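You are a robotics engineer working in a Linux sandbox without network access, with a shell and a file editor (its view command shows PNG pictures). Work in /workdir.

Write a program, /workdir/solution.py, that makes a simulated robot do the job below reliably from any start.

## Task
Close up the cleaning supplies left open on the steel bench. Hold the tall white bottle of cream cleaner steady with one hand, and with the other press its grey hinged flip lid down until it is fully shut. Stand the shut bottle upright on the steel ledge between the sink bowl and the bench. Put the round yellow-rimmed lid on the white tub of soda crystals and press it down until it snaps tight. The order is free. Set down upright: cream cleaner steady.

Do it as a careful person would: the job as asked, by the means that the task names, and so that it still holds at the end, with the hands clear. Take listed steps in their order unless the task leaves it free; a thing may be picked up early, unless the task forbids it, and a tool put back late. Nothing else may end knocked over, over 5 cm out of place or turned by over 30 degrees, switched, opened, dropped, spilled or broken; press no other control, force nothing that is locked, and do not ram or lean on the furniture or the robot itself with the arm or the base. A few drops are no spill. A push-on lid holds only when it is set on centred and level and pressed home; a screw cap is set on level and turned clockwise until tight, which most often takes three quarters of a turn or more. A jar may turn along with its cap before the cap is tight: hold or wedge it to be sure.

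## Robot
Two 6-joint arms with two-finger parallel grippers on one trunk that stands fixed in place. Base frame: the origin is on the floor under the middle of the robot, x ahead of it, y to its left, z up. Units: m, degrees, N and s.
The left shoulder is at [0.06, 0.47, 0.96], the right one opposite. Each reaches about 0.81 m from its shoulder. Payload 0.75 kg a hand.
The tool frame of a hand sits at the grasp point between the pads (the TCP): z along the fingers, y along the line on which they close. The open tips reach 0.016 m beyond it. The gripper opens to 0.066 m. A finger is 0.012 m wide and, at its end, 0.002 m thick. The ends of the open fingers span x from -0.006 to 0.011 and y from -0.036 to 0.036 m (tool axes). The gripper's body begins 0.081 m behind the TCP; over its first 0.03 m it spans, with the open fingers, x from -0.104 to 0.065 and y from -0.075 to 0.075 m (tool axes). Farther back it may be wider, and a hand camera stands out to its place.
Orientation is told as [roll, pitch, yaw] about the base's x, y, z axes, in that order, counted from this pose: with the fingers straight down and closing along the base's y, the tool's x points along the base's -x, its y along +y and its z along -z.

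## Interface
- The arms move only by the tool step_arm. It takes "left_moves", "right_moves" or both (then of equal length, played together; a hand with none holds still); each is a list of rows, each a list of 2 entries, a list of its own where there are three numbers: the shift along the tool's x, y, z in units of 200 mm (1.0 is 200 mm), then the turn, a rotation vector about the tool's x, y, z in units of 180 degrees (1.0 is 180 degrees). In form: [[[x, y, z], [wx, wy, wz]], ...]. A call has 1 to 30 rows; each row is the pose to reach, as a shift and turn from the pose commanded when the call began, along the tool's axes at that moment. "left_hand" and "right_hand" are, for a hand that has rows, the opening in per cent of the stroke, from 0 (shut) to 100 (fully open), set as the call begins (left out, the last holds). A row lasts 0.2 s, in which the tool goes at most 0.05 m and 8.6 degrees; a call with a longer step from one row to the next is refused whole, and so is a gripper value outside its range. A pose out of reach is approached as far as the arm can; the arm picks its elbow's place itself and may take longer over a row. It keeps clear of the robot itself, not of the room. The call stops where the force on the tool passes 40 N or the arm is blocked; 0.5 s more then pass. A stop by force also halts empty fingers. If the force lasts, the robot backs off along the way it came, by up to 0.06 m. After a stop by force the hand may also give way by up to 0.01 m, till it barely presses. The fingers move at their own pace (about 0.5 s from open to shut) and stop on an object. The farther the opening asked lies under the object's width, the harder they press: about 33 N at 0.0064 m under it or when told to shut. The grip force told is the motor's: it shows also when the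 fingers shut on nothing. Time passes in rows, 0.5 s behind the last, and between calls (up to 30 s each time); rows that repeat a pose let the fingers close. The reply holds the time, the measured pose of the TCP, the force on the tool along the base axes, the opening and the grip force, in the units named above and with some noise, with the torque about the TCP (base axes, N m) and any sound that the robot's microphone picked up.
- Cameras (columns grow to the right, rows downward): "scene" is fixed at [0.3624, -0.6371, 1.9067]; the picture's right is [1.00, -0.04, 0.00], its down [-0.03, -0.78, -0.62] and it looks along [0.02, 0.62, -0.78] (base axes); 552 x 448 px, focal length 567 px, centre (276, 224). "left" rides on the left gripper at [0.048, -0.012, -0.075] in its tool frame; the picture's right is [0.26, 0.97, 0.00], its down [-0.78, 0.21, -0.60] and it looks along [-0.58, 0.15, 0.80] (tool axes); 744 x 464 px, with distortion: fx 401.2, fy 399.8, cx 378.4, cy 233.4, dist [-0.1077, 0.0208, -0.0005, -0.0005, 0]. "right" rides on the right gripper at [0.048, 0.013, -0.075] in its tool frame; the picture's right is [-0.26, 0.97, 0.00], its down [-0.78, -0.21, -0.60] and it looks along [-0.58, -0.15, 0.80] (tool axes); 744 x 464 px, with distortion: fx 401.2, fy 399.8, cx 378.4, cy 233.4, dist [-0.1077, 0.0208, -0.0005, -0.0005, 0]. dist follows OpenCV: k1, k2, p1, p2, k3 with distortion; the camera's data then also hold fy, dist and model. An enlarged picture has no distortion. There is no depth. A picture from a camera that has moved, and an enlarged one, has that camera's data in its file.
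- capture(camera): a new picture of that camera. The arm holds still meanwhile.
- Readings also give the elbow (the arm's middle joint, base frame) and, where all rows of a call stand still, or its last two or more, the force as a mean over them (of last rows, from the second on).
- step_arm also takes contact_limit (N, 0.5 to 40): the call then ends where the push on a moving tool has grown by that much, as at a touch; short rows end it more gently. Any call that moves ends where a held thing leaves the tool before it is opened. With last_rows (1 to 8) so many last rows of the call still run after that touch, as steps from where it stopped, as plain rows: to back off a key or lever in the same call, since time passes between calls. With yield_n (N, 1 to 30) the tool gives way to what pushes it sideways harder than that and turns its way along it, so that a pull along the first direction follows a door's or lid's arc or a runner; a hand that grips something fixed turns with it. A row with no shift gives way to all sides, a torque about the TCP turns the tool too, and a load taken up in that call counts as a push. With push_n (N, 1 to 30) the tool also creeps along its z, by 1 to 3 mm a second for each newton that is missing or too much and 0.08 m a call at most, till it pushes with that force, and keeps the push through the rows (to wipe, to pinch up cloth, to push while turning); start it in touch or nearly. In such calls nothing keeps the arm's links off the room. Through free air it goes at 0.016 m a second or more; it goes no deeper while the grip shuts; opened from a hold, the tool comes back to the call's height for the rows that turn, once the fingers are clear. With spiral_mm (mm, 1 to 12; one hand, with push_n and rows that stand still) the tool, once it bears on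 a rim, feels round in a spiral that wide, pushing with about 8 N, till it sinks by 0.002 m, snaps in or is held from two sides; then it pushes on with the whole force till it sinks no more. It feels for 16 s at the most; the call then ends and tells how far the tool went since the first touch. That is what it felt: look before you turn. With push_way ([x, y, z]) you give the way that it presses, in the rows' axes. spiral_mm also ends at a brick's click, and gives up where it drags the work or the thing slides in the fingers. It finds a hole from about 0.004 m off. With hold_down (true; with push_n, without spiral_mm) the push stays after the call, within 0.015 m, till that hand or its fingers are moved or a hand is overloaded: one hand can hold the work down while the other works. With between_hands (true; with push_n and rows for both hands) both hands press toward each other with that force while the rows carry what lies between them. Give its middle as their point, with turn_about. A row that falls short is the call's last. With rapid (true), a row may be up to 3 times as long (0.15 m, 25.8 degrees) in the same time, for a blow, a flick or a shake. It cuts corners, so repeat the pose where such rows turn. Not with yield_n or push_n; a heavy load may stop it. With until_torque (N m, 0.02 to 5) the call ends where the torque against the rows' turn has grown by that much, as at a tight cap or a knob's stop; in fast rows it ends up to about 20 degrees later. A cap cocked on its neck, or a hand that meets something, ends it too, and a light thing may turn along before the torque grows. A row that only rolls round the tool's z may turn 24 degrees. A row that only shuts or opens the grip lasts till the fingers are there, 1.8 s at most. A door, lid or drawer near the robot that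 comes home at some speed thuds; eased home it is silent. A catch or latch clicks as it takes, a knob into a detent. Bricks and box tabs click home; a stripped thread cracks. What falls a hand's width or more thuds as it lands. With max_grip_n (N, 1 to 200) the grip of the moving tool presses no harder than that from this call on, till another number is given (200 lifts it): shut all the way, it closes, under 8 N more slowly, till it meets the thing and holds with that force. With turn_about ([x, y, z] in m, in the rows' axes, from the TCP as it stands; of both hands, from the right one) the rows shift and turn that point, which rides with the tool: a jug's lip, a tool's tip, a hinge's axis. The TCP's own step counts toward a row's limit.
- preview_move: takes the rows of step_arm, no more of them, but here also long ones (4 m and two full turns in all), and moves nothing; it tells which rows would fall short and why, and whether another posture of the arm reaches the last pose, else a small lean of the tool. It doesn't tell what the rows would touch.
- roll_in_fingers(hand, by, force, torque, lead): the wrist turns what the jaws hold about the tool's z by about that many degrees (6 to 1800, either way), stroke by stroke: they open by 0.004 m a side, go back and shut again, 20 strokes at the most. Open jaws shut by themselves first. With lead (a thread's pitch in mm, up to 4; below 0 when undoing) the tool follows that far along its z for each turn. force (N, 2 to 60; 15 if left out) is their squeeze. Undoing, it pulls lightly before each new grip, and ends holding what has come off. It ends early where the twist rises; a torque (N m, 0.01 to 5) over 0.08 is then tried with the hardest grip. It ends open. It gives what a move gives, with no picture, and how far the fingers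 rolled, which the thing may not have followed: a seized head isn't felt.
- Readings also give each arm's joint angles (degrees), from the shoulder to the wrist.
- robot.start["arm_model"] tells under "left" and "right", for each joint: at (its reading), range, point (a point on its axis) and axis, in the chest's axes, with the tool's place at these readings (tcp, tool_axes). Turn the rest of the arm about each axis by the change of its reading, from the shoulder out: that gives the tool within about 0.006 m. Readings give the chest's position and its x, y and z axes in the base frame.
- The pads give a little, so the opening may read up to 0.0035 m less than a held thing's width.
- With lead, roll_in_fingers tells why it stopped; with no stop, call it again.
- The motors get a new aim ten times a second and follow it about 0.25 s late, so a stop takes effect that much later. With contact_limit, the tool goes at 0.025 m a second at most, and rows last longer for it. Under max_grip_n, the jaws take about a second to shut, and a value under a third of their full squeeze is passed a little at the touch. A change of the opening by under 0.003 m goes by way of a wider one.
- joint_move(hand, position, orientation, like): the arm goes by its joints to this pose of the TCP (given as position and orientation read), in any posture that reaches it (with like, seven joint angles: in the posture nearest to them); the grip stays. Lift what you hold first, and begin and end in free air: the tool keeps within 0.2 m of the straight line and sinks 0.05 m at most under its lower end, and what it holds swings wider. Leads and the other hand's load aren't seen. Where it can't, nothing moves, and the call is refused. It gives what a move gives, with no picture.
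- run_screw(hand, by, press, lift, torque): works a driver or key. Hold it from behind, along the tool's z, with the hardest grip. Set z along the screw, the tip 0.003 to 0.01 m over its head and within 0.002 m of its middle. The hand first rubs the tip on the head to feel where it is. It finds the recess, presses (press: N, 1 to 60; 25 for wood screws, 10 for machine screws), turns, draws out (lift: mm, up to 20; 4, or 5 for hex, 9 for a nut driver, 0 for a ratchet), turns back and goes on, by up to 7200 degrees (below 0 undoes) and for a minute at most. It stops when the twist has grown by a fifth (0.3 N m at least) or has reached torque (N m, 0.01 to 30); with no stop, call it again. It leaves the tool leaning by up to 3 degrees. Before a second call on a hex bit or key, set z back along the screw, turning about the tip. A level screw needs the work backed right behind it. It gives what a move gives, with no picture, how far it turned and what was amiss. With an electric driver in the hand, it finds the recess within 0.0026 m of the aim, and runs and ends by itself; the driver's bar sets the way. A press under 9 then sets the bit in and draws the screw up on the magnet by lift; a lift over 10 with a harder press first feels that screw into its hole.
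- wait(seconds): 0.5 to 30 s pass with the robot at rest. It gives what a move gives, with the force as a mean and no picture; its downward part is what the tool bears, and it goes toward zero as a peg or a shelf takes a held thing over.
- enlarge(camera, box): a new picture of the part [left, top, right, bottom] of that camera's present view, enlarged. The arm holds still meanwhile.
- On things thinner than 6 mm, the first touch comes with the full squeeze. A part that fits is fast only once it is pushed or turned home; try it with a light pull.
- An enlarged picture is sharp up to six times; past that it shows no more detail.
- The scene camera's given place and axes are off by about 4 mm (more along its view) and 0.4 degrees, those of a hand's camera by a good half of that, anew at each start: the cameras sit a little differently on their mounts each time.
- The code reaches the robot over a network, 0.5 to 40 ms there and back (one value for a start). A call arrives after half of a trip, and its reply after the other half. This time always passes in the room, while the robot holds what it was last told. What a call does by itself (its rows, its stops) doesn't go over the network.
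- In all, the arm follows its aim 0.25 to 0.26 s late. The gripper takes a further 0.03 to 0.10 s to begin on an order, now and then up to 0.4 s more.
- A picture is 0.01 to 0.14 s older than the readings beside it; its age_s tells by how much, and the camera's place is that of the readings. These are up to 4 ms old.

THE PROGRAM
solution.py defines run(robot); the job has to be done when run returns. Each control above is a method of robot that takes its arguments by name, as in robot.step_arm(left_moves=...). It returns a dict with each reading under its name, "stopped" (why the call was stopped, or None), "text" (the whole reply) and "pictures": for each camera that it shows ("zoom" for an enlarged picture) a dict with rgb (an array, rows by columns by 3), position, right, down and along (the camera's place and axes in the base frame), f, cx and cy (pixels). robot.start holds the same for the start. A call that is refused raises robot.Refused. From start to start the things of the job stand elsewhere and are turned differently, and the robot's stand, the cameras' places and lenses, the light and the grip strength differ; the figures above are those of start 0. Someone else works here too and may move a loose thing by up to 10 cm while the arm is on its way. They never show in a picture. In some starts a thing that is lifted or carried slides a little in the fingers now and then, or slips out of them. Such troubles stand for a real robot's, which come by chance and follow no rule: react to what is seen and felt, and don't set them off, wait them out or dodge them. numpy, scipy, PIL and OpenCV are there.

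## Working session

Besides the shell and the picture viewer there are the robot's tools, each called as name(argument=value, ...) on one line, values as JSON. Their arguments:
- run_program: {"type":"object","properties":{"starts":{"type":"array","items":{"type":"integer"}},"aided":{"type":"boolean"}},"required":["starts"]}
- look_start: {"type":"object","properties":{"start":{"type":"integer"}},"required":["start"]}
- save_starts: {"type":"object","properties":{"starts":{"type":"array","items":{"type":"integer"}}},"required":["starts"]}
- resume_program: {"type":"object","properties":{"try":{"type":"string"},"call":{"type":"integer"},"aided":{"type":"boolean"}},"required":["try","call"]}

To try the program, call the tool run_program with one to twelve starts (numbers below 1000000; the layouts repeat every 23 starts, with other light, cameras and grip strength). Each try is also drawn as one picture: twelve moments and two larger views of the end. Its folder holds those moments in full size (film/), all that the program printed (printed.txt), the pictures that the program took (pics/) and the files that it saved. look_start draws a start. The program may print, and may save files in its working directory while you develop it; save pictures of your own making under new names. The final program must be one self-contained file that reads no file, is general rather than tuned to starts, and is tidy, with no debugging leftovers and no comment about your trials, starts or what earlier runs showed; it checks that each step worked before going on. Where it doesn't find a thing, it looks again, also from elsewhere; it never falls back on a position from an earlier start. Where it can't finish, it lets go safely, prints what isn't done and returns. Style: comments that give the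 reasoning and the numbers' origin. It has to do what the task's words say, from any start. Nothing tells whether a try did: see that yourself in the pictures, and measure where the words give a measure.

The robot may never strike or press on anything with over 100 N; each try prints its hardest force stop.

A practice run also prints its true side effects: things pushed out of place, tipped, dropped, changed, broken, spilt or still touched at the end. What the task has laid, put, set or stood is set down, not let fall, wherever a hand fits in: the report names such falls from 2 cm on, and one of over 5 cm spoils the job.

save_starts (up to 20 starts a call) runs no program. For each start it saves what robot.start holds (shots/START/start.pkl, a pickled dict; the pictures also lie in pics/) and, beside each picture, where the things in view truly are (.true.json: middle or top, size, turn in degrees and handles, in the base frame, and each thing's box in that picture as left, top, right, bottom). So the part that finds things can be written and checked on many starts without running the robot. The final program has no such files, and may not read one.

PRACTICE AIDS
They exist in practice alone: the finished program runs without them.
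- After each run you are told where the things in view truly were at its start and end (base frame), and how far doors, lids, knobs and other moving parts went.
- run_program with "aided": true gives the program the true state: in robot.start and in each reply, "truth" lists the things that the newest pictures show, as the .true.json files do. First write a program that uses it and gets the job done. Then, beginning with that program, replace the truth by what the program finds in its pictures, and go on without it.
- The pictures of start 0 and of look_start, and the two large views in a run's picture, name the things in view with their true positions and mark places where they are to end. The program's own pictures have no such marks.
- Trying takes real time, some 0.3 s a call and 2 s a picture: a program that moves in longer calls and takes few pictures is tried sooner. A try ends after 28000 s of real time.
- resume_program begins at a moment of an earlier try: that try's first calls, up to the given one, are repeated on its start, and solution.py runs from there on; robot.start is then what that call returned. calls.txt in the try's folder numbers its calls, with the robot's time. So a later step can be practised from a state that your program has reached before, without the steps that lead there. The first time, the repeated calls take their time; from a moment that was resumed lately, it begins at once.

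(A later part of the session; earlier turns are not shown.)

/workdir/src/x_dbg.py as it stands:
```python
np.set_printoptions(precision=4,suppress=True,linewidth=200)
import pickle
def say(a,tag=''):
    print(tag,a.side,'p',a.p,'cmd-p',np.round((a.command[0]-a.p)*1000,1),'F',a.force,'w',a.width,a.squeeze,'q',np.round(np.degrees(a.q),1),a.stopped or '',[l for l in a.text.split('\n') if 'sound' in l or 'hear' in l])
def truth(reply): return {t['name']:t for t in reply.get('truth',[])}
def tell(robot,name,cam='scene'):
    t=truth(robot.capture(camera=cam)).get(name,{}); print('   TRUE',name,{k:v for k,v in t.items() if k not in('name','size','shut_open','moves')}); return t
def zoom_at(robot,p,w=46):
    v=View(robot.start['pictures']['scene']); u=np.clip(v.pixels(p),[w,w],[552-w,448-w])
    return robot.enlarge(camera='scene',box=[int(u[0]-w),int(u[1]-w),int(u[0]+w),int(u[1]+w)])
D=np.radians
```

View /workdir/view/m.png

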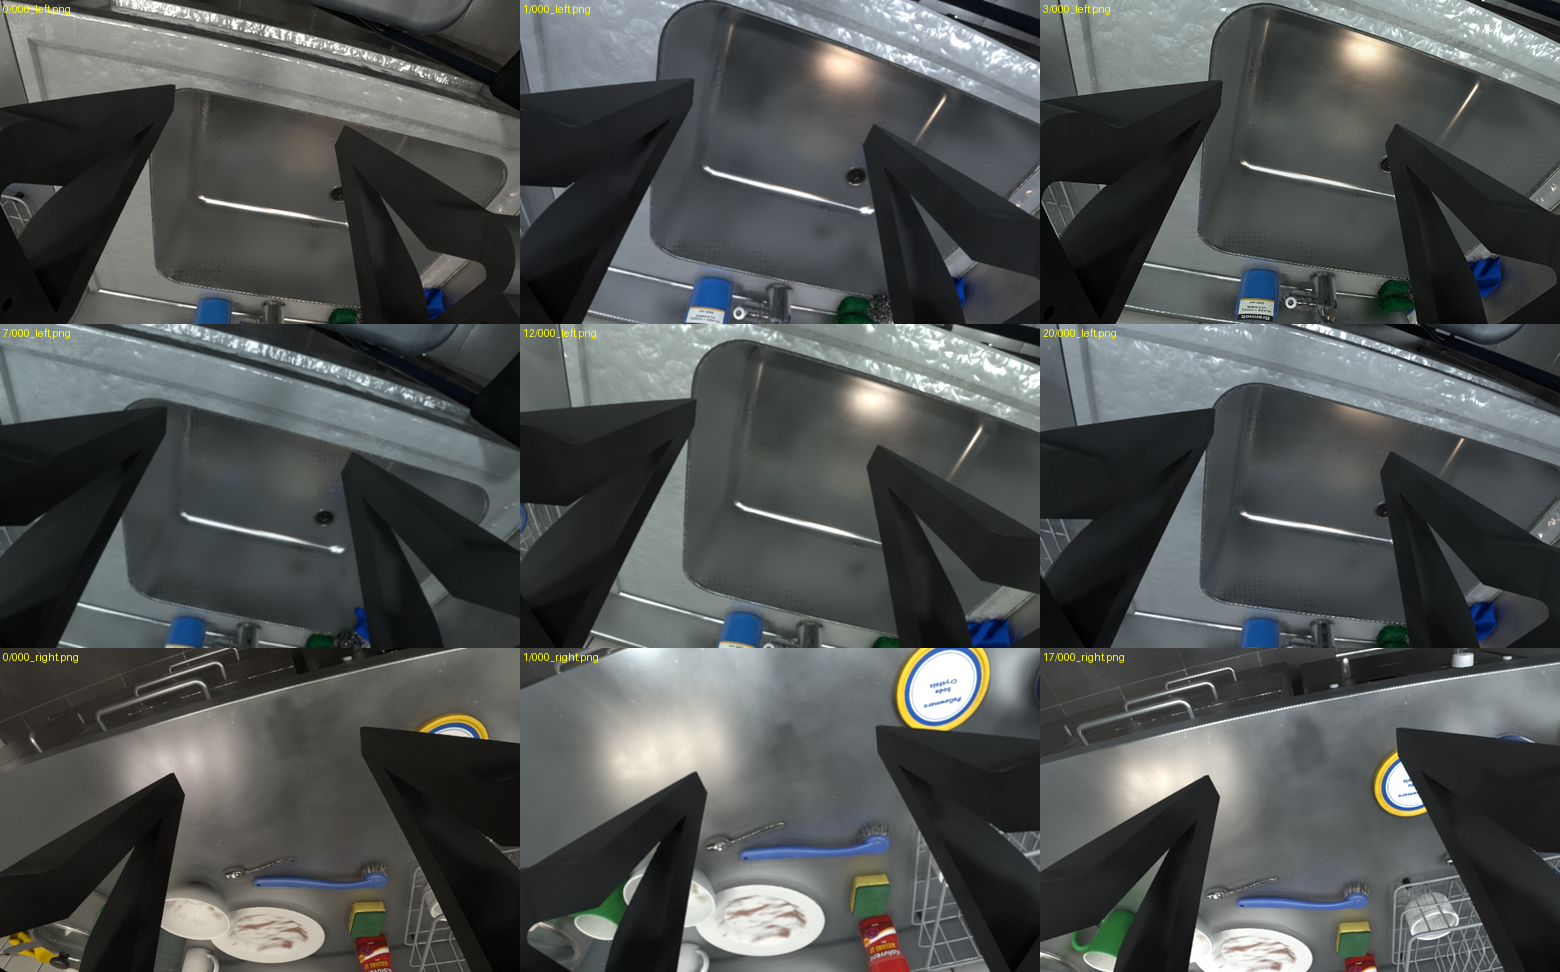

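```bash
cd /workdir; cat build.sh; ls src runs tools; cat src/a_head.py src/b_arm.py
```

```text
#!/bin/bash
# build.sh [body]  -> solution.py
cd /workdir
if [ -n "$1" ]; then cat src/[a-w]_*.py src/x_dbg.py $1 > solution.py; else cat src/[a-w]_*.py src/z_*.py > solution.py; fi
python -m py_compile solution.py
runs:
003_start0
003_start2
004_start0
005_start0
006_start0
006_start1
006_start2
007_start0
008_start0
009_start1
010_start1
011_start1
012_start0
012_start1
013_start0
013_start2
014_start1
014_start12
014_start14
014_start17
014_start18
014_start3
014_start4
014_start5
014_start7
014_start9
015_start0
015_start17
015_start5
016_start0
016_start4
017_start0
017_start4
018_start3
018_start7

src:
a_head.py
b_arm.py
c_view.py
d_lid.py
e_cap.py
x_dbg.py

tools:
captest.py
fingerfit.py
geo.py
lid0.py
list.py
mont.py
import cv2
import numpy as np
from scipy import ndimage
from scipy.optimize import least_squares
from scipy.spatial.transform import Rotation

UP = np.array([0.0, 0.0, 1.0])


class Trouble(Exception):
    """A step could not be done; the text says which and why."""


def unit(v):
    v = np.asarray(v, float)
    return v / np.linalg.norm(v, axis=-1, keepdims=True)


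def turn(vector):
    return Rotation.from_rotvec(vector).as_matrix()


def turn_of(matrix):
    return Rotation.from_matrix(matrix).as_rotvec()


def heading(angle):
    return np.array([np.cos(angle), np.sin(angle), 0.0])


def bearing(v):
    return float(np.arctan2(v[1], v[0]))


def wrap(angle):
    return (angle + np.pi) % (2 * np.pi) - np.pi


def levelled(normal):
    """The least turn that takes the base's z onto this normal."""
    axis = np.cross(UP, normal)
    size = np.linalg.norm(axis)
    return turn(axis / size * np.arctan2(size, normal[2])) if size > 1e-9 else np.eye(3)


# ---------------------------------------------------------------- arms

# Link lengths as robot.start["arm_model"] gives them; they reproduce the readings to 0.3 mm.
SHOULDER = {"left": np.array([0.06, 0.47, 0.96]), "right": np.array([0.06, -0.47, 0.96])}
UPPER_ARM = np.array([0.05955, 0.0, 0.3])
FOREARM = 0.3
HAND = 0.1997
FLANGE_TO_TOOL = np.array([[0.0, 0.0, 1.0], [0.0, 1.0, 0.0], [-1.0, 0.0, 0.0]])
FINGERS_DOWN = np.diag([-1.0, 1.0, -1.0])
JOINT_RANGE = np.radians([[-170, 170], [-100, 67], [5, 175], [-170, 170], [-101, 122], [-170, 170]])
TIP = 0.016                                         # fingertips beyond the TCP
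STROKE = 0.066


def tool_axes(azimuth, dip, roll=0.0):
    """Fingers along the azimuth and `dip` below level; with no roll the camera is underneath."""
    return (turn([0, 0, azimuth]) @ turn([0, dip - np.pi / 2, 0]) @ FINGERS_DOWN
            @ turn([0, 0, roll]))


def forward(side, q):
    upper = turn([0, 0, q[0]]) @ turn([0, q[1], 0])
    fore = upper @ turn([0, q[2] - np.pi / 2, 0])
    flange = fore @ turn([q[3], 0, 0]) @ turn([0, q[4], 0]) @ turn([q[5], 0, 0])
    tcp = SHOULDER[side] + upper @ UPPER_ARM + FOREARM * fore[:, 0] + HAND * flange[:, 0]
    return tcp, flange @ FLANGE_TO_TOOL


def inverse(side, p, axes, like=np.zeros(6)):
    """Elbow-up joint angles with the wrist posture nearest to `like`; None if out of reach."""
    flange = axes @ FLANGE_TO_TOOL.T
    wrist = p - HAND * flange[:, 0] - SHOULDER[side]
    span, upper = np.linalg.norm(wrist), np.linalg.norm(UPPER_ARM)
    if not 0.05 < span < upper + FOREARM:
        return None
    rise = np.arcsin(wrist[2] / span)
    at_shoulder = np.arccos((upper ** 2 + span ** 2 - FOREARM ** 2) / (2 * upper * span))
    at_wrist = np.arccos((FOREARM ** 2 + span ** 2 - upper ** 2) / (2 * FOREARM * span))
    q0 = bearing(wrist)
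    q1 = np.arctan2(UPPER_ARM[2], UPPER_ARM[0]) - rise - at_shoulder
    q2 = at_wrist - rise - q1 + np.pi / 2
    m = (turn([0, 0, q0]) @ turn([0, q1 + q2 - np.pi / 2, 0])).T @ flange
    q3, q4, q5 = np.arctan2(m[1, 0], -m[2, 0]), np.arccos(min(m[0, 0], 1)), np.arctan2(m[0, 1], m[0, 2])
    postures = (np.array([q0, q1, q2, q3, q4, q5]),
                np.array([q0, q1, q2, wrap(q3 + np.pi), -q4, wrap(q5 + np.pi)]))
    return min(postures, key=lambda q: np.abs(q - like).sum())


def joint_lag(q):
    """How far friction keeps each joint from its command, after a move in the positive sense
    (first row) and in the negative sense. Fitted to free moves, good to 0.2 degrees; the
    shoulder lags most when it lifts the stretched arm."""
    elbow = (turn([0, q[1], 0]) @ UPPER_ARM)[0]
    lifting = 0.7 + 5.0 * elbow + 1.2 * np.sin(q[1] + q[2])
    return np.radians([[0.17, 0.1 - 1.6 * elbow, 0.03, 0.17, 0.17, 0.18],
                       [-0.15, -lifting, -0.85, -0.2, -0.45, -0.18]])


def between(a, b, share):
    return a[0] + share * (b[0] - a[0]), a[1] @ turn(share * turn_of(a[1].T @ b[1]))


def gap(a, b):
    return np.linalg.norm(b[0] - a[0]), np.linalg.norm(turn_of(a[1].T @ b[1]))


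class Arm:
    """One arm: its readings, the pose last commanded, and moves that allow for joint friction."""

    def __init__(self, robot, side):
        self.robot, self.side = robot, side
        self.trim = np.zeros((2, 6))                # learnt on top of joint_lag, as under a load
        self.lead = np.zeros(6)                     # how far the command is ahead of each joint
        self.mounts = []                            # measured shifts of the camera on its mount
        self.read(robot.start)
        self.command = self.pose

    def read(self, reply):
        side = self.side
        self.p = np.array(reply[side + "_position"])
        self.axes = Rotation.from_euler("xyz", reply[side + "_orientation"], degrees=True).as_matrix() @ FINGERS_DOWN
        self.pose = (self.p, self.axes)
        self.force = np.array(reply[side + "_contact_force"])
        self.width = reply[side + "_grip_width"]
        self.squeeze = reply[side + "_grip_force"]
        self.stopped, self.text = reply["stopped"], reply["text"]
        told = np.radians(np.delete(reply[side + "_joint angles"], 2))
        if side == "left":                          # its yaw and roll joints are mirrored
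            told *= [-1, 1, 1, -1, 1, -1]
        # The pose is told more finely than the joint angles are.
        q = inverse(side, self.p, self.axes, told)
        self.q = q if q is not None and np.abs(q - told).max() < 0.01 else told

    def reaches(self, p, axes):
        q = inverse(self.side, p, axes, self.q)
        return q is not None and bool(np.all((q > JOINT_RANGE[:, 0]) & (q < JOINT_RANGE[:, 1])))

    def plan(self, poses, speed):
        """Commands, one a row, that take the tool along straight lines through these poses."""
        way = [self.pose] + list(poses)
        rows = [max(d / (0.2 * speed), a / min(0.11, 1.2 * speed), 1e-6)
                for d, a in map(gap, way[:-1], way[1:])]
        marks = np.r_[0, np.cumsum(rows)]
        count = int(np.ceil(marks[-1])) + (2 if marks[-1] > 2 else 0)
        steps = np.minimum(1, np.minimum(np.arange(1, count + 1), np.arange(count, 0, -1)) / 3)
        commands, q, lead, moved = [], self.q, self.lead.copy(), np.zeros(6)
        for mark in np.cumsum(steps) / steps.sum() * marks[-1]:
            k = min(np.searchsorted(marks, mark) - 1, len(rows) - 1)
            q_next = inverse(self.side, *between(way[k], way[k + 1], (mark - marks[k]) / rows[k]), q)
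            if q_next is None:
                raise Trouble(f"the {self.side} arm cannot reach {np.round(way[k + 1][0], 3)}")
            change = wrap(q_next - q)
            moved = np.where(moved * change > 0, moved + change, change)
            q = q_next
            lag = joint_lag(q) + self.trim
            lead = np.where(moved > 4e-4, lag[0], np.where(moved < -4e-4, lag[1], lead))
            commands.append(forward(self.side, q + lead))
        return commands, q, lead, moved

    def send(self, commands, opening=None, **options):
        """Plays commanded poses. Returns False if the robot stopped the move."""
        poses = []
        for pose in commands:
            last = poses[-1] if poses else self.command
            d, a = gap(last, pose)
            parts = int(max(d / 0.048, a / 0.145)) + 1
            poses += [between(last, pose, (k + 1) / parts) for k in range(parts)]
        if opening is not None:
            options[self.side + "_hand"] = float(np.clip(100 * opening / STROKE, 0, 100))
        calls = (len(poses) + 29) // 30
        for call in range(calls):
            part = poses[call * len(poses) // calls:(call + 1) * len(poses) // calls]
            p, axes = self.command
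            options[self.side + "_moves"] = [[(axes.T @ (to - p) / 0.2).tolist(),
                                              (turn_of(axes.T @ turned) / np.pi).tolist()]
                                             for to, turned in part]
            self.read(self.robot.step_arm(**options))
            if self.stopped:
                self.command, self.lead = self.pose, np.zeros(6)
                return False
            self.command = part[-1]
        return True

    def follow(self, poses, speed=0.15, opening=None, learn=0.0, **options):
        """Moves through poses; `learn` is the share of the miss at the end that goes into the trim."""
        commands, q, self.lead, moved = self.plan(poses, speed)
        if not self.send(commands, opening, **options):
            return False
        miss = wrap(q - self.q)
        self.lead = self.lead + miss
        for j in np.flatnonzero(np.abs(moved) > 4e-4):
            if abs(q[4]) > 0.2 or j not in (3, 5):          # a straight wrist mixes its two rolls
                self.trim[int(moved[j] < 0), j] += learn * miss[j]
        # Only a load needs much trim, and that upward: a blocked hand must not wind it up.
        self.trim = np.clip(self.trim, np.radians([-0.5, -2.5, -2.5, -2.5, -2.5, -0.5]),
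                            np.radians([0.5, 0.5, 0.5, 2.5, 0.5, 0.5]))
        return True

    def move(self, p, axes=None, speed=0.15, opening=None, within=None):
        """Goes straight to a pose in free air; with `within` (m), corrects till it is that near."""
        goal = (np.array(p, float), self.axes if axes is None else axes)
        for attempt in range(4):
            if not self.follow([goal], speed, opening, learn=0.8 if attempt else 0.4):
                raise Trouble(f"the {self.side} arm was stopped: {self.stopped}")
            if within is None or np.linalg.norm(goal[0] - self.p) < within:
                break

    def grip(self, opening, rows=2, **options):
        self.send([self.command] * rows, opening, **options)

    def swing(self, p, axes):
        """A move by the joints; after it the commanded pose is known exactly."""
        angles = Rotation.from_matrix(axes @ FINGERS_DOWN).as_euler("xyz", degrees=True)
        q = np.degrees(inverse(self.side, np.array(p), axes, self.q))
        if self.side == "left":
            q *= [-1, 1, 1, -1, 1, -1]
        self.read(self.robot.joint_move(hand=self.side, position=[float(x) for x in p],
                                        orientation=angles.tolist(), like=np.insert(q, 2, 0).tolist()))
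        self.command = (np.array(p, float), axes)
        self.lead = wrap(inverse(self.side, *self.command, self.q) - self.q)

    def look(self):
        """A picture from the hand, with the camera put where it truly is from the fingers."""
        view = View(self.robot.capture(camera=self.side)["pictures"][self.side])
        if len(self.mounts) < 5 and self.width > STROKE - 0.001:
            shift = mount_shift(view, self.p, self.axes)
            if shift is not None:
                self.mounts.append(shift)
        if self.mounts:
            view.eye = view.eye + self.axes @ np.median(self.mounts, axis=0)
        return view
```

```bash
cd /workdir; cat src/c_view.py src/d_lid.py src/e_cap.py src/x_dbg.py; cat /tmp/common.py; cat /tmp/body.py
```

```text
# ---------------------------------------------------------------- pictures

class View:
    """A picture with its camera: from points to pixels and from pixels to rays."""

    def __init__(self, picture):
        self.rgb = np.asarray(picture["rgb"], np.float32)
        self.eye = np.array(picture["position"], float)
        self.axes = np.array([picture["right"], picture["down"], picture["along"]], float).T
        self.focal = np.array([picture["f"], picture.get("fy") or picture["f"]], float)
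        self.centre = np.array([picture["cx"], picture["cy"]], float) - 0.5
        dist = picture.get("dist")
        self.dist = np.zeros(5) if dist is None else np.array(dist, float)
        self.size = np.array(self.rgb.shape[1::-1])

    def bend(self, xy):
        k1, k2, p1, p2, k3 = self.dist
        x, y = xy[..., 0], xy[..., 1]
        r2 = np.minimum(x * x + y * y, 3.0)
        scale = 1 + r2 * (k1 + r2 * (k2 + r2 * k3))
        return np.stack([x * scale + 2 * p1 * x * y + p2 * (r2 + 2 * x * x),
                         y * scale + p1 * (r2 + 2 * y * y) + 2 * p2 * x * y], -1)

    def pixels(self, points):
        local = (np.asarray(points) - self.eye) @ self.axes
        return self.bend(local[..., :2] / np.maximum(local[..., 2:], 1e-3)) * self.focal + self.centre

    def rays(self, pixels):
        bent = (np.asarray(pixels, float) - self.centre) / self.focal
        xy = bent.copy()
        for _ in range(12 if self.dist.any() else 0):
            xy += bent - self.bend(xy)
        return np.concatenate([xy, np.ones_like(xy[..., :1])], -1) @ self.axes.T

    def on_plane(self, pixels, point, normal=UP):
        rays = self.rays(pixels)
        return self.eye + rays * (((point - self.eye) @ normal) / (rays @ normal))[..., None]

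    def inside(self, pixels, margin=1):
        return np.all((pixels >= margin) & (pixels <= self.size - 1 - margin), -1)


def sample(image, pixels):
    """The image's values at pixels given as an array of any shape."""
    flat = np.asarray(pixels, np.float32).reshape(-1, 2)
    count = len(flat)
    flat = np.concatenate([flat, np.zeros((-count % 256, 2), np.float32)]).reshape(-1, 256, 2)
    values = cv2.remap(image, flat[..., 0], flat[..., 1], cv2.INTER_LINEAR, borderMode=cv2.BORDER_REPLICATE)
    return values.reshape(-1, *image.shape[2:])[:count].reshape(pixels.shape[:-1] + image.shape[2:])


def ring(centre, radius, angles, normal=UP):
    axes = levelled(normal)
    spokes = np.cos(angles)[:, None] * axes[:, 0] + np.sin(angles)[:, None] * axes[:, 1]
    return centre + np.multiply.outer(radius, spokes)


# The three edges that outline an open finger's end in its own camera, for the finger on +y
# (tool axes, m; fitted to the hand pictures): the tip, the far inner edge, the near outer edge.
FINGER_EDGES = np.array([[[-0.0015, 0.0330, 0.0161], [0.0081, 0.0330, 0.0161]],
                         [[-0.0015, 0.0330, 0.0161], [-0.0142, 0.0365, -0.0199]],
                         [[0.0081, 0.0359, 0.0161], [0.0124, 0.0443, -0.0045]]])


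def mount_shift(view, p, axes):
    """Where the camera truly sits on its hand, from the outline of the open fingers.

    Returns the shift from its told place (tool axes), or None if the fingers don't stand out."""
    edges = np.concatenate([FINGER_EDGES, FINGER_EDGES * [1, -1, 1]])
    shares = np.linspace(0.12, 0.88, 14)[:, None]
    points = edges[:, None, 0] + shares * (edges[:, 1] - edges[:, 0])[:, None]
    light = cv2.GaussianBlur(np.log(view.rgb.mean(2) + 8), (0, 0), 0.8)

    def seen(points, shift):
        return view.pixels(p + (points - shift) @ axes.T)

    pixels = seen(points, 0)
    along = unit(pixels[:, -1] - pixels[:, 0])
    out = np.stack([-along[:, 1], along[:, 0]], 1)
    middles = np.repeat(seen(np.array([[0.002, 0.037, 0.003], [0.002, -0.037, 0.003]]), 0), 3, 0)
    out = (out * np.sign(np.sum(out * (pixels[:, 7] - middles), 1))[:, None])[:, None]
    # The mounts are off by about 2 mm: search three times that.
    grid = np.mgrid[-6:6.1:0.5, -5:5.1:0.5, -8:8.1:2].reshape(3, -1).T / 1000
    pixels = seen(points[:, ::2], grid[:, None, None])
    step = sample(light, pixels + 2 * out) - sample(light, pixels - 2 * out)
    shift = grid[np.argmax(np.clip(step, -0.1, 0.25).sum((1, 2)))]
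    offsets = np.arange(-4, 4.01, 0.25)
    for _ in range(2):
        pixels = seen(points, shift)
        across = sample(view.rgb.mean(2), pixels[:, :, None] + offsets[:, None] * out[:, None])
        slope = ndimage.gaussian_filter1d(across, 3, axis=2, order=1)
        found = pixels + offsets[slope.argmax(2)][..., None] * out
        good = slope.max(2) > 0.7
        if good[:3].sum() < 20 or good[3:].sum() < 20:
            return None
        fit = least_squares(lambda mm: np.r_[np.sum((seen(points, mm / 1000) - found) * out, 2)[good], 0.3 * mm],
                            shift * 1000, loss="cauchy", f_scale=0.7)
        shift = fit.x / 1000
    return shift if np.median(np.abs(fit.fun[:-3])) < 0.6 else None


# ---------------------------------------------------------------- the tub's lid in pictures

LID_RADIUS = 0.059
BAND_RADII = (0.0494, 0.0430)                       # the label's blue band, outside and inside


def lid_colours(view):
    red, green, blue = np.moveaxis(view.rgb, 2, 0)
    yellow = (red > 1.7 * blue + 15) & (green > 1.35 * blue + 10) & (red > 0.95 * green) & (green > 0.55 * red)
    navy = (blue > 1.4 * red + 10) & (blue > 1.15 * green)
    return yellow, navy


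def band_edges(view, centre, normal, reach):
    """Pixels on the outer and the inner edge of the blue band, near where a pose puts them."""
    angles = np.linspace(0, 2 * np.pi, 120, endpoint=False)
    edges = []
    for radius, outward in zip(BAND_RADII, (1, -1)):
        pixels = view.pixels(ring(centre, radius + outward * np.linspace(-reach, reach, 31), angles, normal))
        colour = sample(view.rgb, pixels)
        dark, bright = colour[:4].mean(0), colour[-4:].mean(0)
        good = (view.inside(pixels).all(0) & (dark[:, 2] > 1.15 * dark[:, 0] + 5)
                & (bright[:, 0] > 1.4 * dark[:, 0] + 15))
        rise = np.maximum(bright[:, 0] - dark[:, 0], 1)
        at = np.clip(np.sum(np.clip((bright[:, 0] - colour[..., 0]) / rise, 0, 1), 0) - 0.5, 0, 29.99)
        k, spoke = at.astype(int), np.arange(len(angles))
        edge = pixels[k, spoke] + (at - k)[:, None] * (pixels[k + 1, spoke] - pixels[k, spoke])
        edges.append(edge[good])
    return edges


def fit_rings(view, edges, radii, centre, normal, spread, noise):
    """The pose of concentric circles from edge pixels; `spread` (rad) is the doubt in `normal`."""
    rays = view.rays(np.concatenate(edges))
    radius = np.concatenate([np.full(len(e), r) for e, r in zip(edges, radii)])
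    axes = levelled(normal)

    def pose(x):
        return centre + x[:3] / 1000, unit(normal + (x[3] * axes[:, 0] + x[4] * axes[:, 1]) / 100)

    def misfit(x):
        middle, n = pose(x)
        spokes = view.eye + rays * (((middle - view.eye) @ n) / (rays @ n))[:, None] - middle
        return np.r_[(np.linalg.norm(spokes, axis=1) - radius) / noise, x[3:] / 100 / spread]

    fit = least_squares(misfit, np.zeros(5), loss="soft_l1")
    return (*pose(fit.x), np.abs(fit.fun[:-2]) * noise)


def find_lid(view, height, normal=UP, spread=0.1):
    """Middle and normal of the lid's label, or None. `height` is only a first guess at its z."""
    yellow, navy = lid_colours(view)
    border = navy & ndimage.binary_dilation(yellow, iterations=3)
    groups, count = ndimage.label(ndimage.binary_dilation(border, iterations=3))
    sizes = np.bincount(groups[border], minlength=count + 1)
    best = None
    for group in np.argsort(-sizes)[:3]:
        if sizes[group] < 40:
            break
        pixels = np.argwhere(border & (groups == group))[:, ::-1].astype(float)
        pixels = pixels[::len(pixels) // 200 + 1]
        flat = view.on_plane(pixels, height * UP)
        a, b, c = np.linalg.lstsq(np.c_[2 * flat[:, :2], np.ones(len(flat))], np.sum(flat[:, :2] ** 2, 1), rcond=None)[0]
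        size = np.sqrt(max(c + a * a + b * b, 1e-6)) / BAND_RADII[0]
        if not 0.4 < size < 2.5:
            continue
        centre = view.eye + (np.array([a, b, height]) - view.eye) / size
        centre, tilted, _ = fit_rings(view, [pixels], [BAND_RADII[0] - 0.0005], centre, normal, spread / 4, 0.001)
        for reach in (0.003, 0.0025, 0.0022):
            edges = band_edges(view, centre, tilted, reach)
            if min(map(len, edges)) < 25:
                break
            centre, tilted, miss = fit_rings(view, edges, BAND_RADII, centre, tilted, spread, 0.0002)
        else:
            fitting = int(np.sum(miss < 0.0004))
            if fitting > 60 and (best is None or fitting > best[2]):
                best = (centre, tilted, fitting)
    return best


# ---------------------------------------------------------------- the bottle's cap in pictures

# Measured in close pictures. The "collar" is the grey ring under the flip lid; the bottle's place
# is told by the collar's middle.
COLLAR_RADIUS = 0.0165
COLLAR_HEIGHT = 0.020
COLLAR_OVER_FOOT = 0.275
HINGE = (0.015, 0.0121)                             # out from the axis, up from the collar's middle
CUP_RADII = (0.0124, 0.0111)                        # the flip lid at its rim and at its top
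CUP_SPAN = (0.0025, 0.0128)                         # their heights over the hinge, when shut


def cap_tones(view, blur):
    """Brightness and blueness, both as logarithms. The cap is about 0.17 bluer than white."""
    soft = np.log(cv2.GaussianBlur(view.rgb, (0, 0), blur) + 6)
    return np.dstack([soft.mean(2), soft[..., 2] - soft[..., 0]])


def spot_collar(view, height, nearest=0.07, farthest=0.4):
    """Roughly where a hand camera sees a bluish grey block on a white shoulder, or None."""
    tones = cap_tones(view, 1.5)
    rays = unit(view.rays(np.mgrid[8:view.size[0]:4, 8:view.size[1]:4].reshape(2, -1).T))
    places = view.eye + rays * np.geomspace(nearest, farthest, 20)[:, None, None]
    places = places[np.abs(places[..., 2] - height) < 0.02 + 0.12 * np.linalg.norm(places - view.eye, axis=2)]
    if not len(places):
        return None
    across = unit(np.cross(UP, places - view.eye))

    def tone(spots):
        spots = np.array(spots) / 1000
        return sample(tones, view.pixels(places + spots[:, :1, None] * across + spots[:, 1:, None] * UP))

    collar = tone([(-14.5, -6), (0, -6), (14.5, -6), (-14, 5), (14, 5)])
    shoulder = tone([(-15, -14), (0, -16), (15, -14), (-20, -30), (20, -30)])
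    beside = tone([(-20.5, -3), (-20.5, 5), (20.5, -3), (20.5, 5)])
    blue = np.median(collar[..., 1], axis=0)
    score = (np.clip(shoulder[..., 0].min(0) - collar[..., 0].max(0), -1, 0.8)
             + np.clip((collar[..., 1].min(0) - beside[..., 1]) / 0.15, -1, 1).mean(0)
             - np.abs(blue - shoulder[..., 1].mean(0) - 0.17) / 0.3 - np.ptp(collar[..., 1], axis=0) / 0.3)
    return places[score.argmax()] if score.max() > 0.5 else None


def collar_outline(eye, middle, lean, flare):
    """Points along five edges, with the way out of each: the collar's two sides, the two sides
    of the white shoulder under it (which widens by `flare` a unit of height), its lower edge."""
    across = unit(np.cross(UP, middle - eye))
    up = unit(UP + lean * across)
    across = unit(np.cross(up, middle - eye))
    front = np.cross(up, across)
    behind = np.arcsin(COLLAR_RADIUS / np.linalg.norm((middle - eye)[:2]))
    foot = middle - COLLAR_HEIGHT / 2 * up
    sides = [s * np.cos(behind) * across + np.sin(behind) * front for s in (-1, 1)]
    steps = np.linspace(0, 1, 12)[:, None]
    over, under, arc = 0.002 + 0.014 * steps, 0.001 + 0.004 * steps, 2.2 * steps - 1.1
    edges = ([foot + over * up + COLLAR_RADIUS * side for side in sides]
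             + [foot - under * up + (COLLAR_RADIUS - 0.0005 + flare * under) * side for side in sides]
             + [foot + COLLAR_RADIUS * (np.sin(arc) * across + np.cos(arc) * front)])
    return np.array(edges), np.array([-across, across, -across, across, -up])[:, None]


def fit_collar(view, middle):
    """The collar's middle and its axis from its edges, starting from a rough place; or None."""
    tones = cap_tones(view, 0.8)

    def outline(x):
        return collar_outline(view.eye, middle + x[:3] / 1000, x[3] / 100, 0.8 + x[4] / 10)

    pose = np.zeros(5)
    for stage, reach in enumerate((0.007, 0.007, 0.007, 0.004, 0.002)):
        points, outward = outline(pose)
        offsets = np.linspace(-reach, reach, 81)
        pixels = view.pixels(points + offsets[:, None, None, None] * outward)
        pitch = np.linalg.norm(pixels[1] - pixels[0], axis=-1).mean()
        tone = ndimage.gaussian_filter1d(sample(tones, pixels), 1.5 / pitch, axis=0, order=1) * 4 / pitch
        slope = ndimage.gaussian_filter1d(sample(view.rgb, pixels), 1 / pitch, axis=0, order=1) / pitch
        # Outward, it gets less blue at the sides, darker at the shoulder, brighter at the lower edge.
        likely = np.concatenate([-tone[:, :2, :, 1] / 0.1, -tone[:, 2:4, :, 0] / 0.4, tone[:, 4:, :, 0] / 0.5], 1)
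        strength = np.sqrt(np.linalg.norm(slope, axis=-1)) * np.clip(likely, 0.05, 1)
        for side in (0, 1) if stage else ():
            # The tap may stand right behind a side: a true side has the white shoulder under it.
            under = points[side, 0] - 0.0035 * UP + (offsets[:, None] - 0.001) * outward[side]
            light = np.minimum.accumulate(sample(tones, view.pixels(under))[:, 0])
            strength[:, side] *= np.clip(1 + (light - light[0]) / 0.5, 0.1, 1)[:, None]
        strength *= 0.5 + 0.5 * ndimage.maximum_filter1d(strength.mean(2), 7, axis=0)[..., None] / strength.max()
        found = np.take_along_axis(pixels, strength.argmax(0)[None, ..., None], 0)[0]
        good = (strength.max(0) > 0.3) & view.inside(found, 3)
        out = unit(pixels[-1] - pixels[0])
        weight = good * np.array([1, 1, 0.6, 0.6, 1])[:, None] * (stage > 0 or np.array([1, 1, 0, 0, 1])[:, None])

        def miss(x):
            return np.sum((view.pixels(outline(x)[0]) - found) * out, -1)

        pose = least_squares(lambda x: np.r_[(miss(x) * weight).ravel(), 0.02 * x[:3], 0.1 * x[3], 0.3 * x[4]],
                             pose, loss="cauchy").x
    fitting = np.sum(good & (np.abs(miss(pose)) < 1.5), 1)
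    if (fitting[:2] + fitting[2:4]).min() < 7 or fitting[:2].max() < 6 or fitting[4] < 6:
        return None
    middle = middle + pose[:3] / 1000
    return middle, unit(UP + pose[3] / 100 * unit(np.cross(UP, middle - view.eye)))


def flip_lid_points(middle, up, hinge, angle):
    """The flip lid's rim, its top edge and its thumb tab, with the hinge at that bearing."""
    back = levelled(up) @ heading(hinge)
    side = np.cross(up, back)
    ahead = -np.cos(angle) * back + np.sin(angle) * up
    normal = np.sin(angle) * back + np.cos(angle) * up
    centre = middle + HINGE[0] * back + HINGE[1] * up + HINGE[0] * ahead
    around = np.linspace(0, 2 * np.pi, 20, endpoint=False)[:, None]
    spokes = np.cos(around) * ahead + np.sin(around) * side
    rim, top = (centre + r * spokes + n * normal for r, n in zip(CUP_RADII, CUP_SPAN))
    tab = np.array([centre + a * ahead + s * side + n * normal
                    for a in (0.011, 0.016) for s in (-0.004, 0.004) for n in (0.0085, 0.011)])
    return rim, top, tab


def flip_lid_scores(view, middle, up, hinges, angles):
    """How well each hinge bearing and opening angle explains the cap-coloured pixels (about 0..1)."""
    tones = cap_tones(view, 1.0)
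    across = unit(np.cross(up, middle - view.eye))
    # A patch of 70 by 50 mm over the collar, drawn at three pixels a millimetre.
    grid = np.mgrid[0:150, 0:210] / 3000
    patch = sample(tones, view.pixels(middle + (grid[1, ..., None] - 0.035) * across + grid[0, ..., None] * up))
    ahead = np.cross(across, up)

    def covered(points):
        rays = points - view.eye
        flat = view.eye + rays * (((middle - view.eye) @ ahead) / (rays @ ahead))[:, None] - middle
        corners = np.stack([flat @ across + 0.035, flat @ up], 1) * 3000 * 16
        return cv2.fillConvexPoly(np.zeros((150, 210), np.uint8), cv2.convexHull(corners.astype(np.int32)), 1, shift=4) > 0

    around = np.linspace(0, 2 * np.pi, 24)
    fixed = covered(np.concatenate([ring(middle + z * up, COLLAR_RADIUS, around, up) for z in (-0.01, 0.01)]))
    light, blue = np.median(patch[:12, 70:140], axis=(0, 1))
    for radius, top in ((0.0105, 0.013), (0.0043, 0.021)):                # the step and the nozzle
        fixed |= covered(np.concatenate([ring(middle + z * up, radius, around, up) for z in (0, top)]))
    dark = np.clip((light - 0.55 - patch[..., 0]) / 0.3, -1, 1) * ~fixed
    capped = np.clip((patch[..., 1] - blue + 0.085) / 0.05, -1, 1) * ~fixed
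    scores = np.zeros((len(hinges), len(angles)))
    for i, hinge in enumerate(hinges):
        for j, angle in enumerate(angles):
            rim, top, tab = flip_lid_points(middle, up, hinge, angle)
            cup = covered(np.concatenate([rim, top]))
            scores[i, j] = capped[cup | covered(tab)].sum()
            if (top - rim).mean(0) @ (view.eye - rim.mean(0)) < 0:         # the dark inside shows
                inside = covered(rim.mean(0) + 0.85 * (rim - rim.mean(0)))
                scores[i, j] += (np.maximum(capped, dark) - capped + 0.5 * dark)[inside].sum()
    return scores / 4000


np.set_printoptions(precision=4,suppress=True,linewidth=200)
import pickle
def say(a,tag=''):
    print(tag,a.side,'p',a.p,'cmd-p',np.round((a.command[0]-a.p)*1000,1),'F',a.force,'w',a.width,a.squeeze,'q',np.round(np.degrees(a.q),1),a.stopped or '',[l for l in a.text.split('\n') if 'sound' in l or 'hear' in l])
def truth(reply): return {t['name']:t for t in reply.get('truth',[])}
def tell(robot,name,cam='scene'):
    t=truth(robot.capture(camera=cam)).get(name,{}); print('   TRUE',name,{k:v for k,v in t.items() if k not in('name','size','shut_open','moves')}); return t
def zoom_at(robot,p,w=46):
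    v=View(robot.start['pictures']['scene']); u=np.clip(v.pixels(p),[w,w],[552-w,448-w])
    return robot.enlarge(camera='scene',box=[int(u[0]-w),int(u[1]-w),int(u[0]+w),int(u[1]+w)])
D=np.radians
def see(a,guess=None):
    v=a.look()
    r=None if guess is None else fit_collar(v,guess)
    if r is None:
        c=spot_collar(v,1.163); r=None if c is None else fit_collar(v,c)
    print('  see',a.side,None if r is None else (r[0],'tool',np.round(1000*a.axes.T@(r[0]-a.p),1)))
    return v,r
def see(a,guess=None):
    v=a.look()
    r=None if guess is None else fit_collar(v,guess)
    if r is None:
        c=spot_collar(v,1.163); r=None if c is None else fit_collar(v,c)
    print('  see',a.side,None if r is None else (r[0],'tool',np.round(1000*a.axes.T@(r[0]-a.p),1)))
    return v,r
def run(robot):
    T=truth(robot.start); B=np.array(T['cream cleaner bottle']['centre']); L=np.array(T['lid']['centre'])
    C=np.array([B[0],B[1],1.163]); l=Arm(robot,'left')
    az=min(bearing(C-SHOULDER['left']),D(-52)); u=heading(az)
    l.swing(C-0.16*u+0.04*UP,tool_axes(az,D(28)))
    v,(c,up)=see(l)
    R=tool_axes(az,D(20)); G=np.array([0.002,0,0.006])
    l.move(c-0.06*R[:,2],R); v,(c,up)=see(l,c)
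    l.move(c-R@(G+[0,0,0.015]),R,speed=0.08); v,(c,up)=see(l,c)
    l.move(c-R@G,R,speed=0.05,within=0.0015); say(l,'at'); v,(c,up)=see(l,c)
    l.grip(0.0,rows=4); say(l,'grip'); tell(robot,'cream cleaner bottle','left')
    p0=l.p.copy()
    def go(p,R,tag):
        q0=l.q; l.follow([(p,R)],0.06); 
        lead=np.degrees(l.lead); s=(l.q<q0).astype(int); base=np.degrees(joint_lag(l.q))[s,np.arange(6)]
        print(tag,'dz',round((l.p[2]-p0[2])*1000,1),'sense',s,'extra',np.round(lead-base,2),'q',np.round(np.degrees(l.q)),'F',l.force,l.stopped or ''); tell(robot,'cream cleaner bottle','left')
    go(p0+0.05*UP,R,'up'); go(p0+0.08*UP,R,'up'); go(p0+0.05*UP,R,'down')
    goal=np.array([L[0]+0.22,L[1]+0.525,p0[2]]); az=bearing(goal-SHOULDER['left']); R2=tool_axes(az,D(20))
    go(np.array([p0[0],goal[1],p0[2]+0.05]),tool_axes(bearing(np.array([p0[0],goal[1],0])-SHOULDER['left']),D(20)),'y')
    go(goal+0.05*UP,R2,'x'); go(goal+0.08*UP,R2,'up'); go(goal+0.04*UP,R2,'down')
    for z in (0.02,0.01,0,-0.01,-0.02): go(goal+z*UP,R2,'down')
    l.send([forward('left',l.q+joint_lag(l.q).mean(0))]*2); say(l,'relaxed')
    l.grip(STROKE,rows=3); say(l,'open'); tell(robot,'cream cleaner bottle','left')
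    l.move(l.p-0.07*R2[:,2],R2,speed=0.06); see(l); tell(robot,'cream cleaner bottle','left')
```

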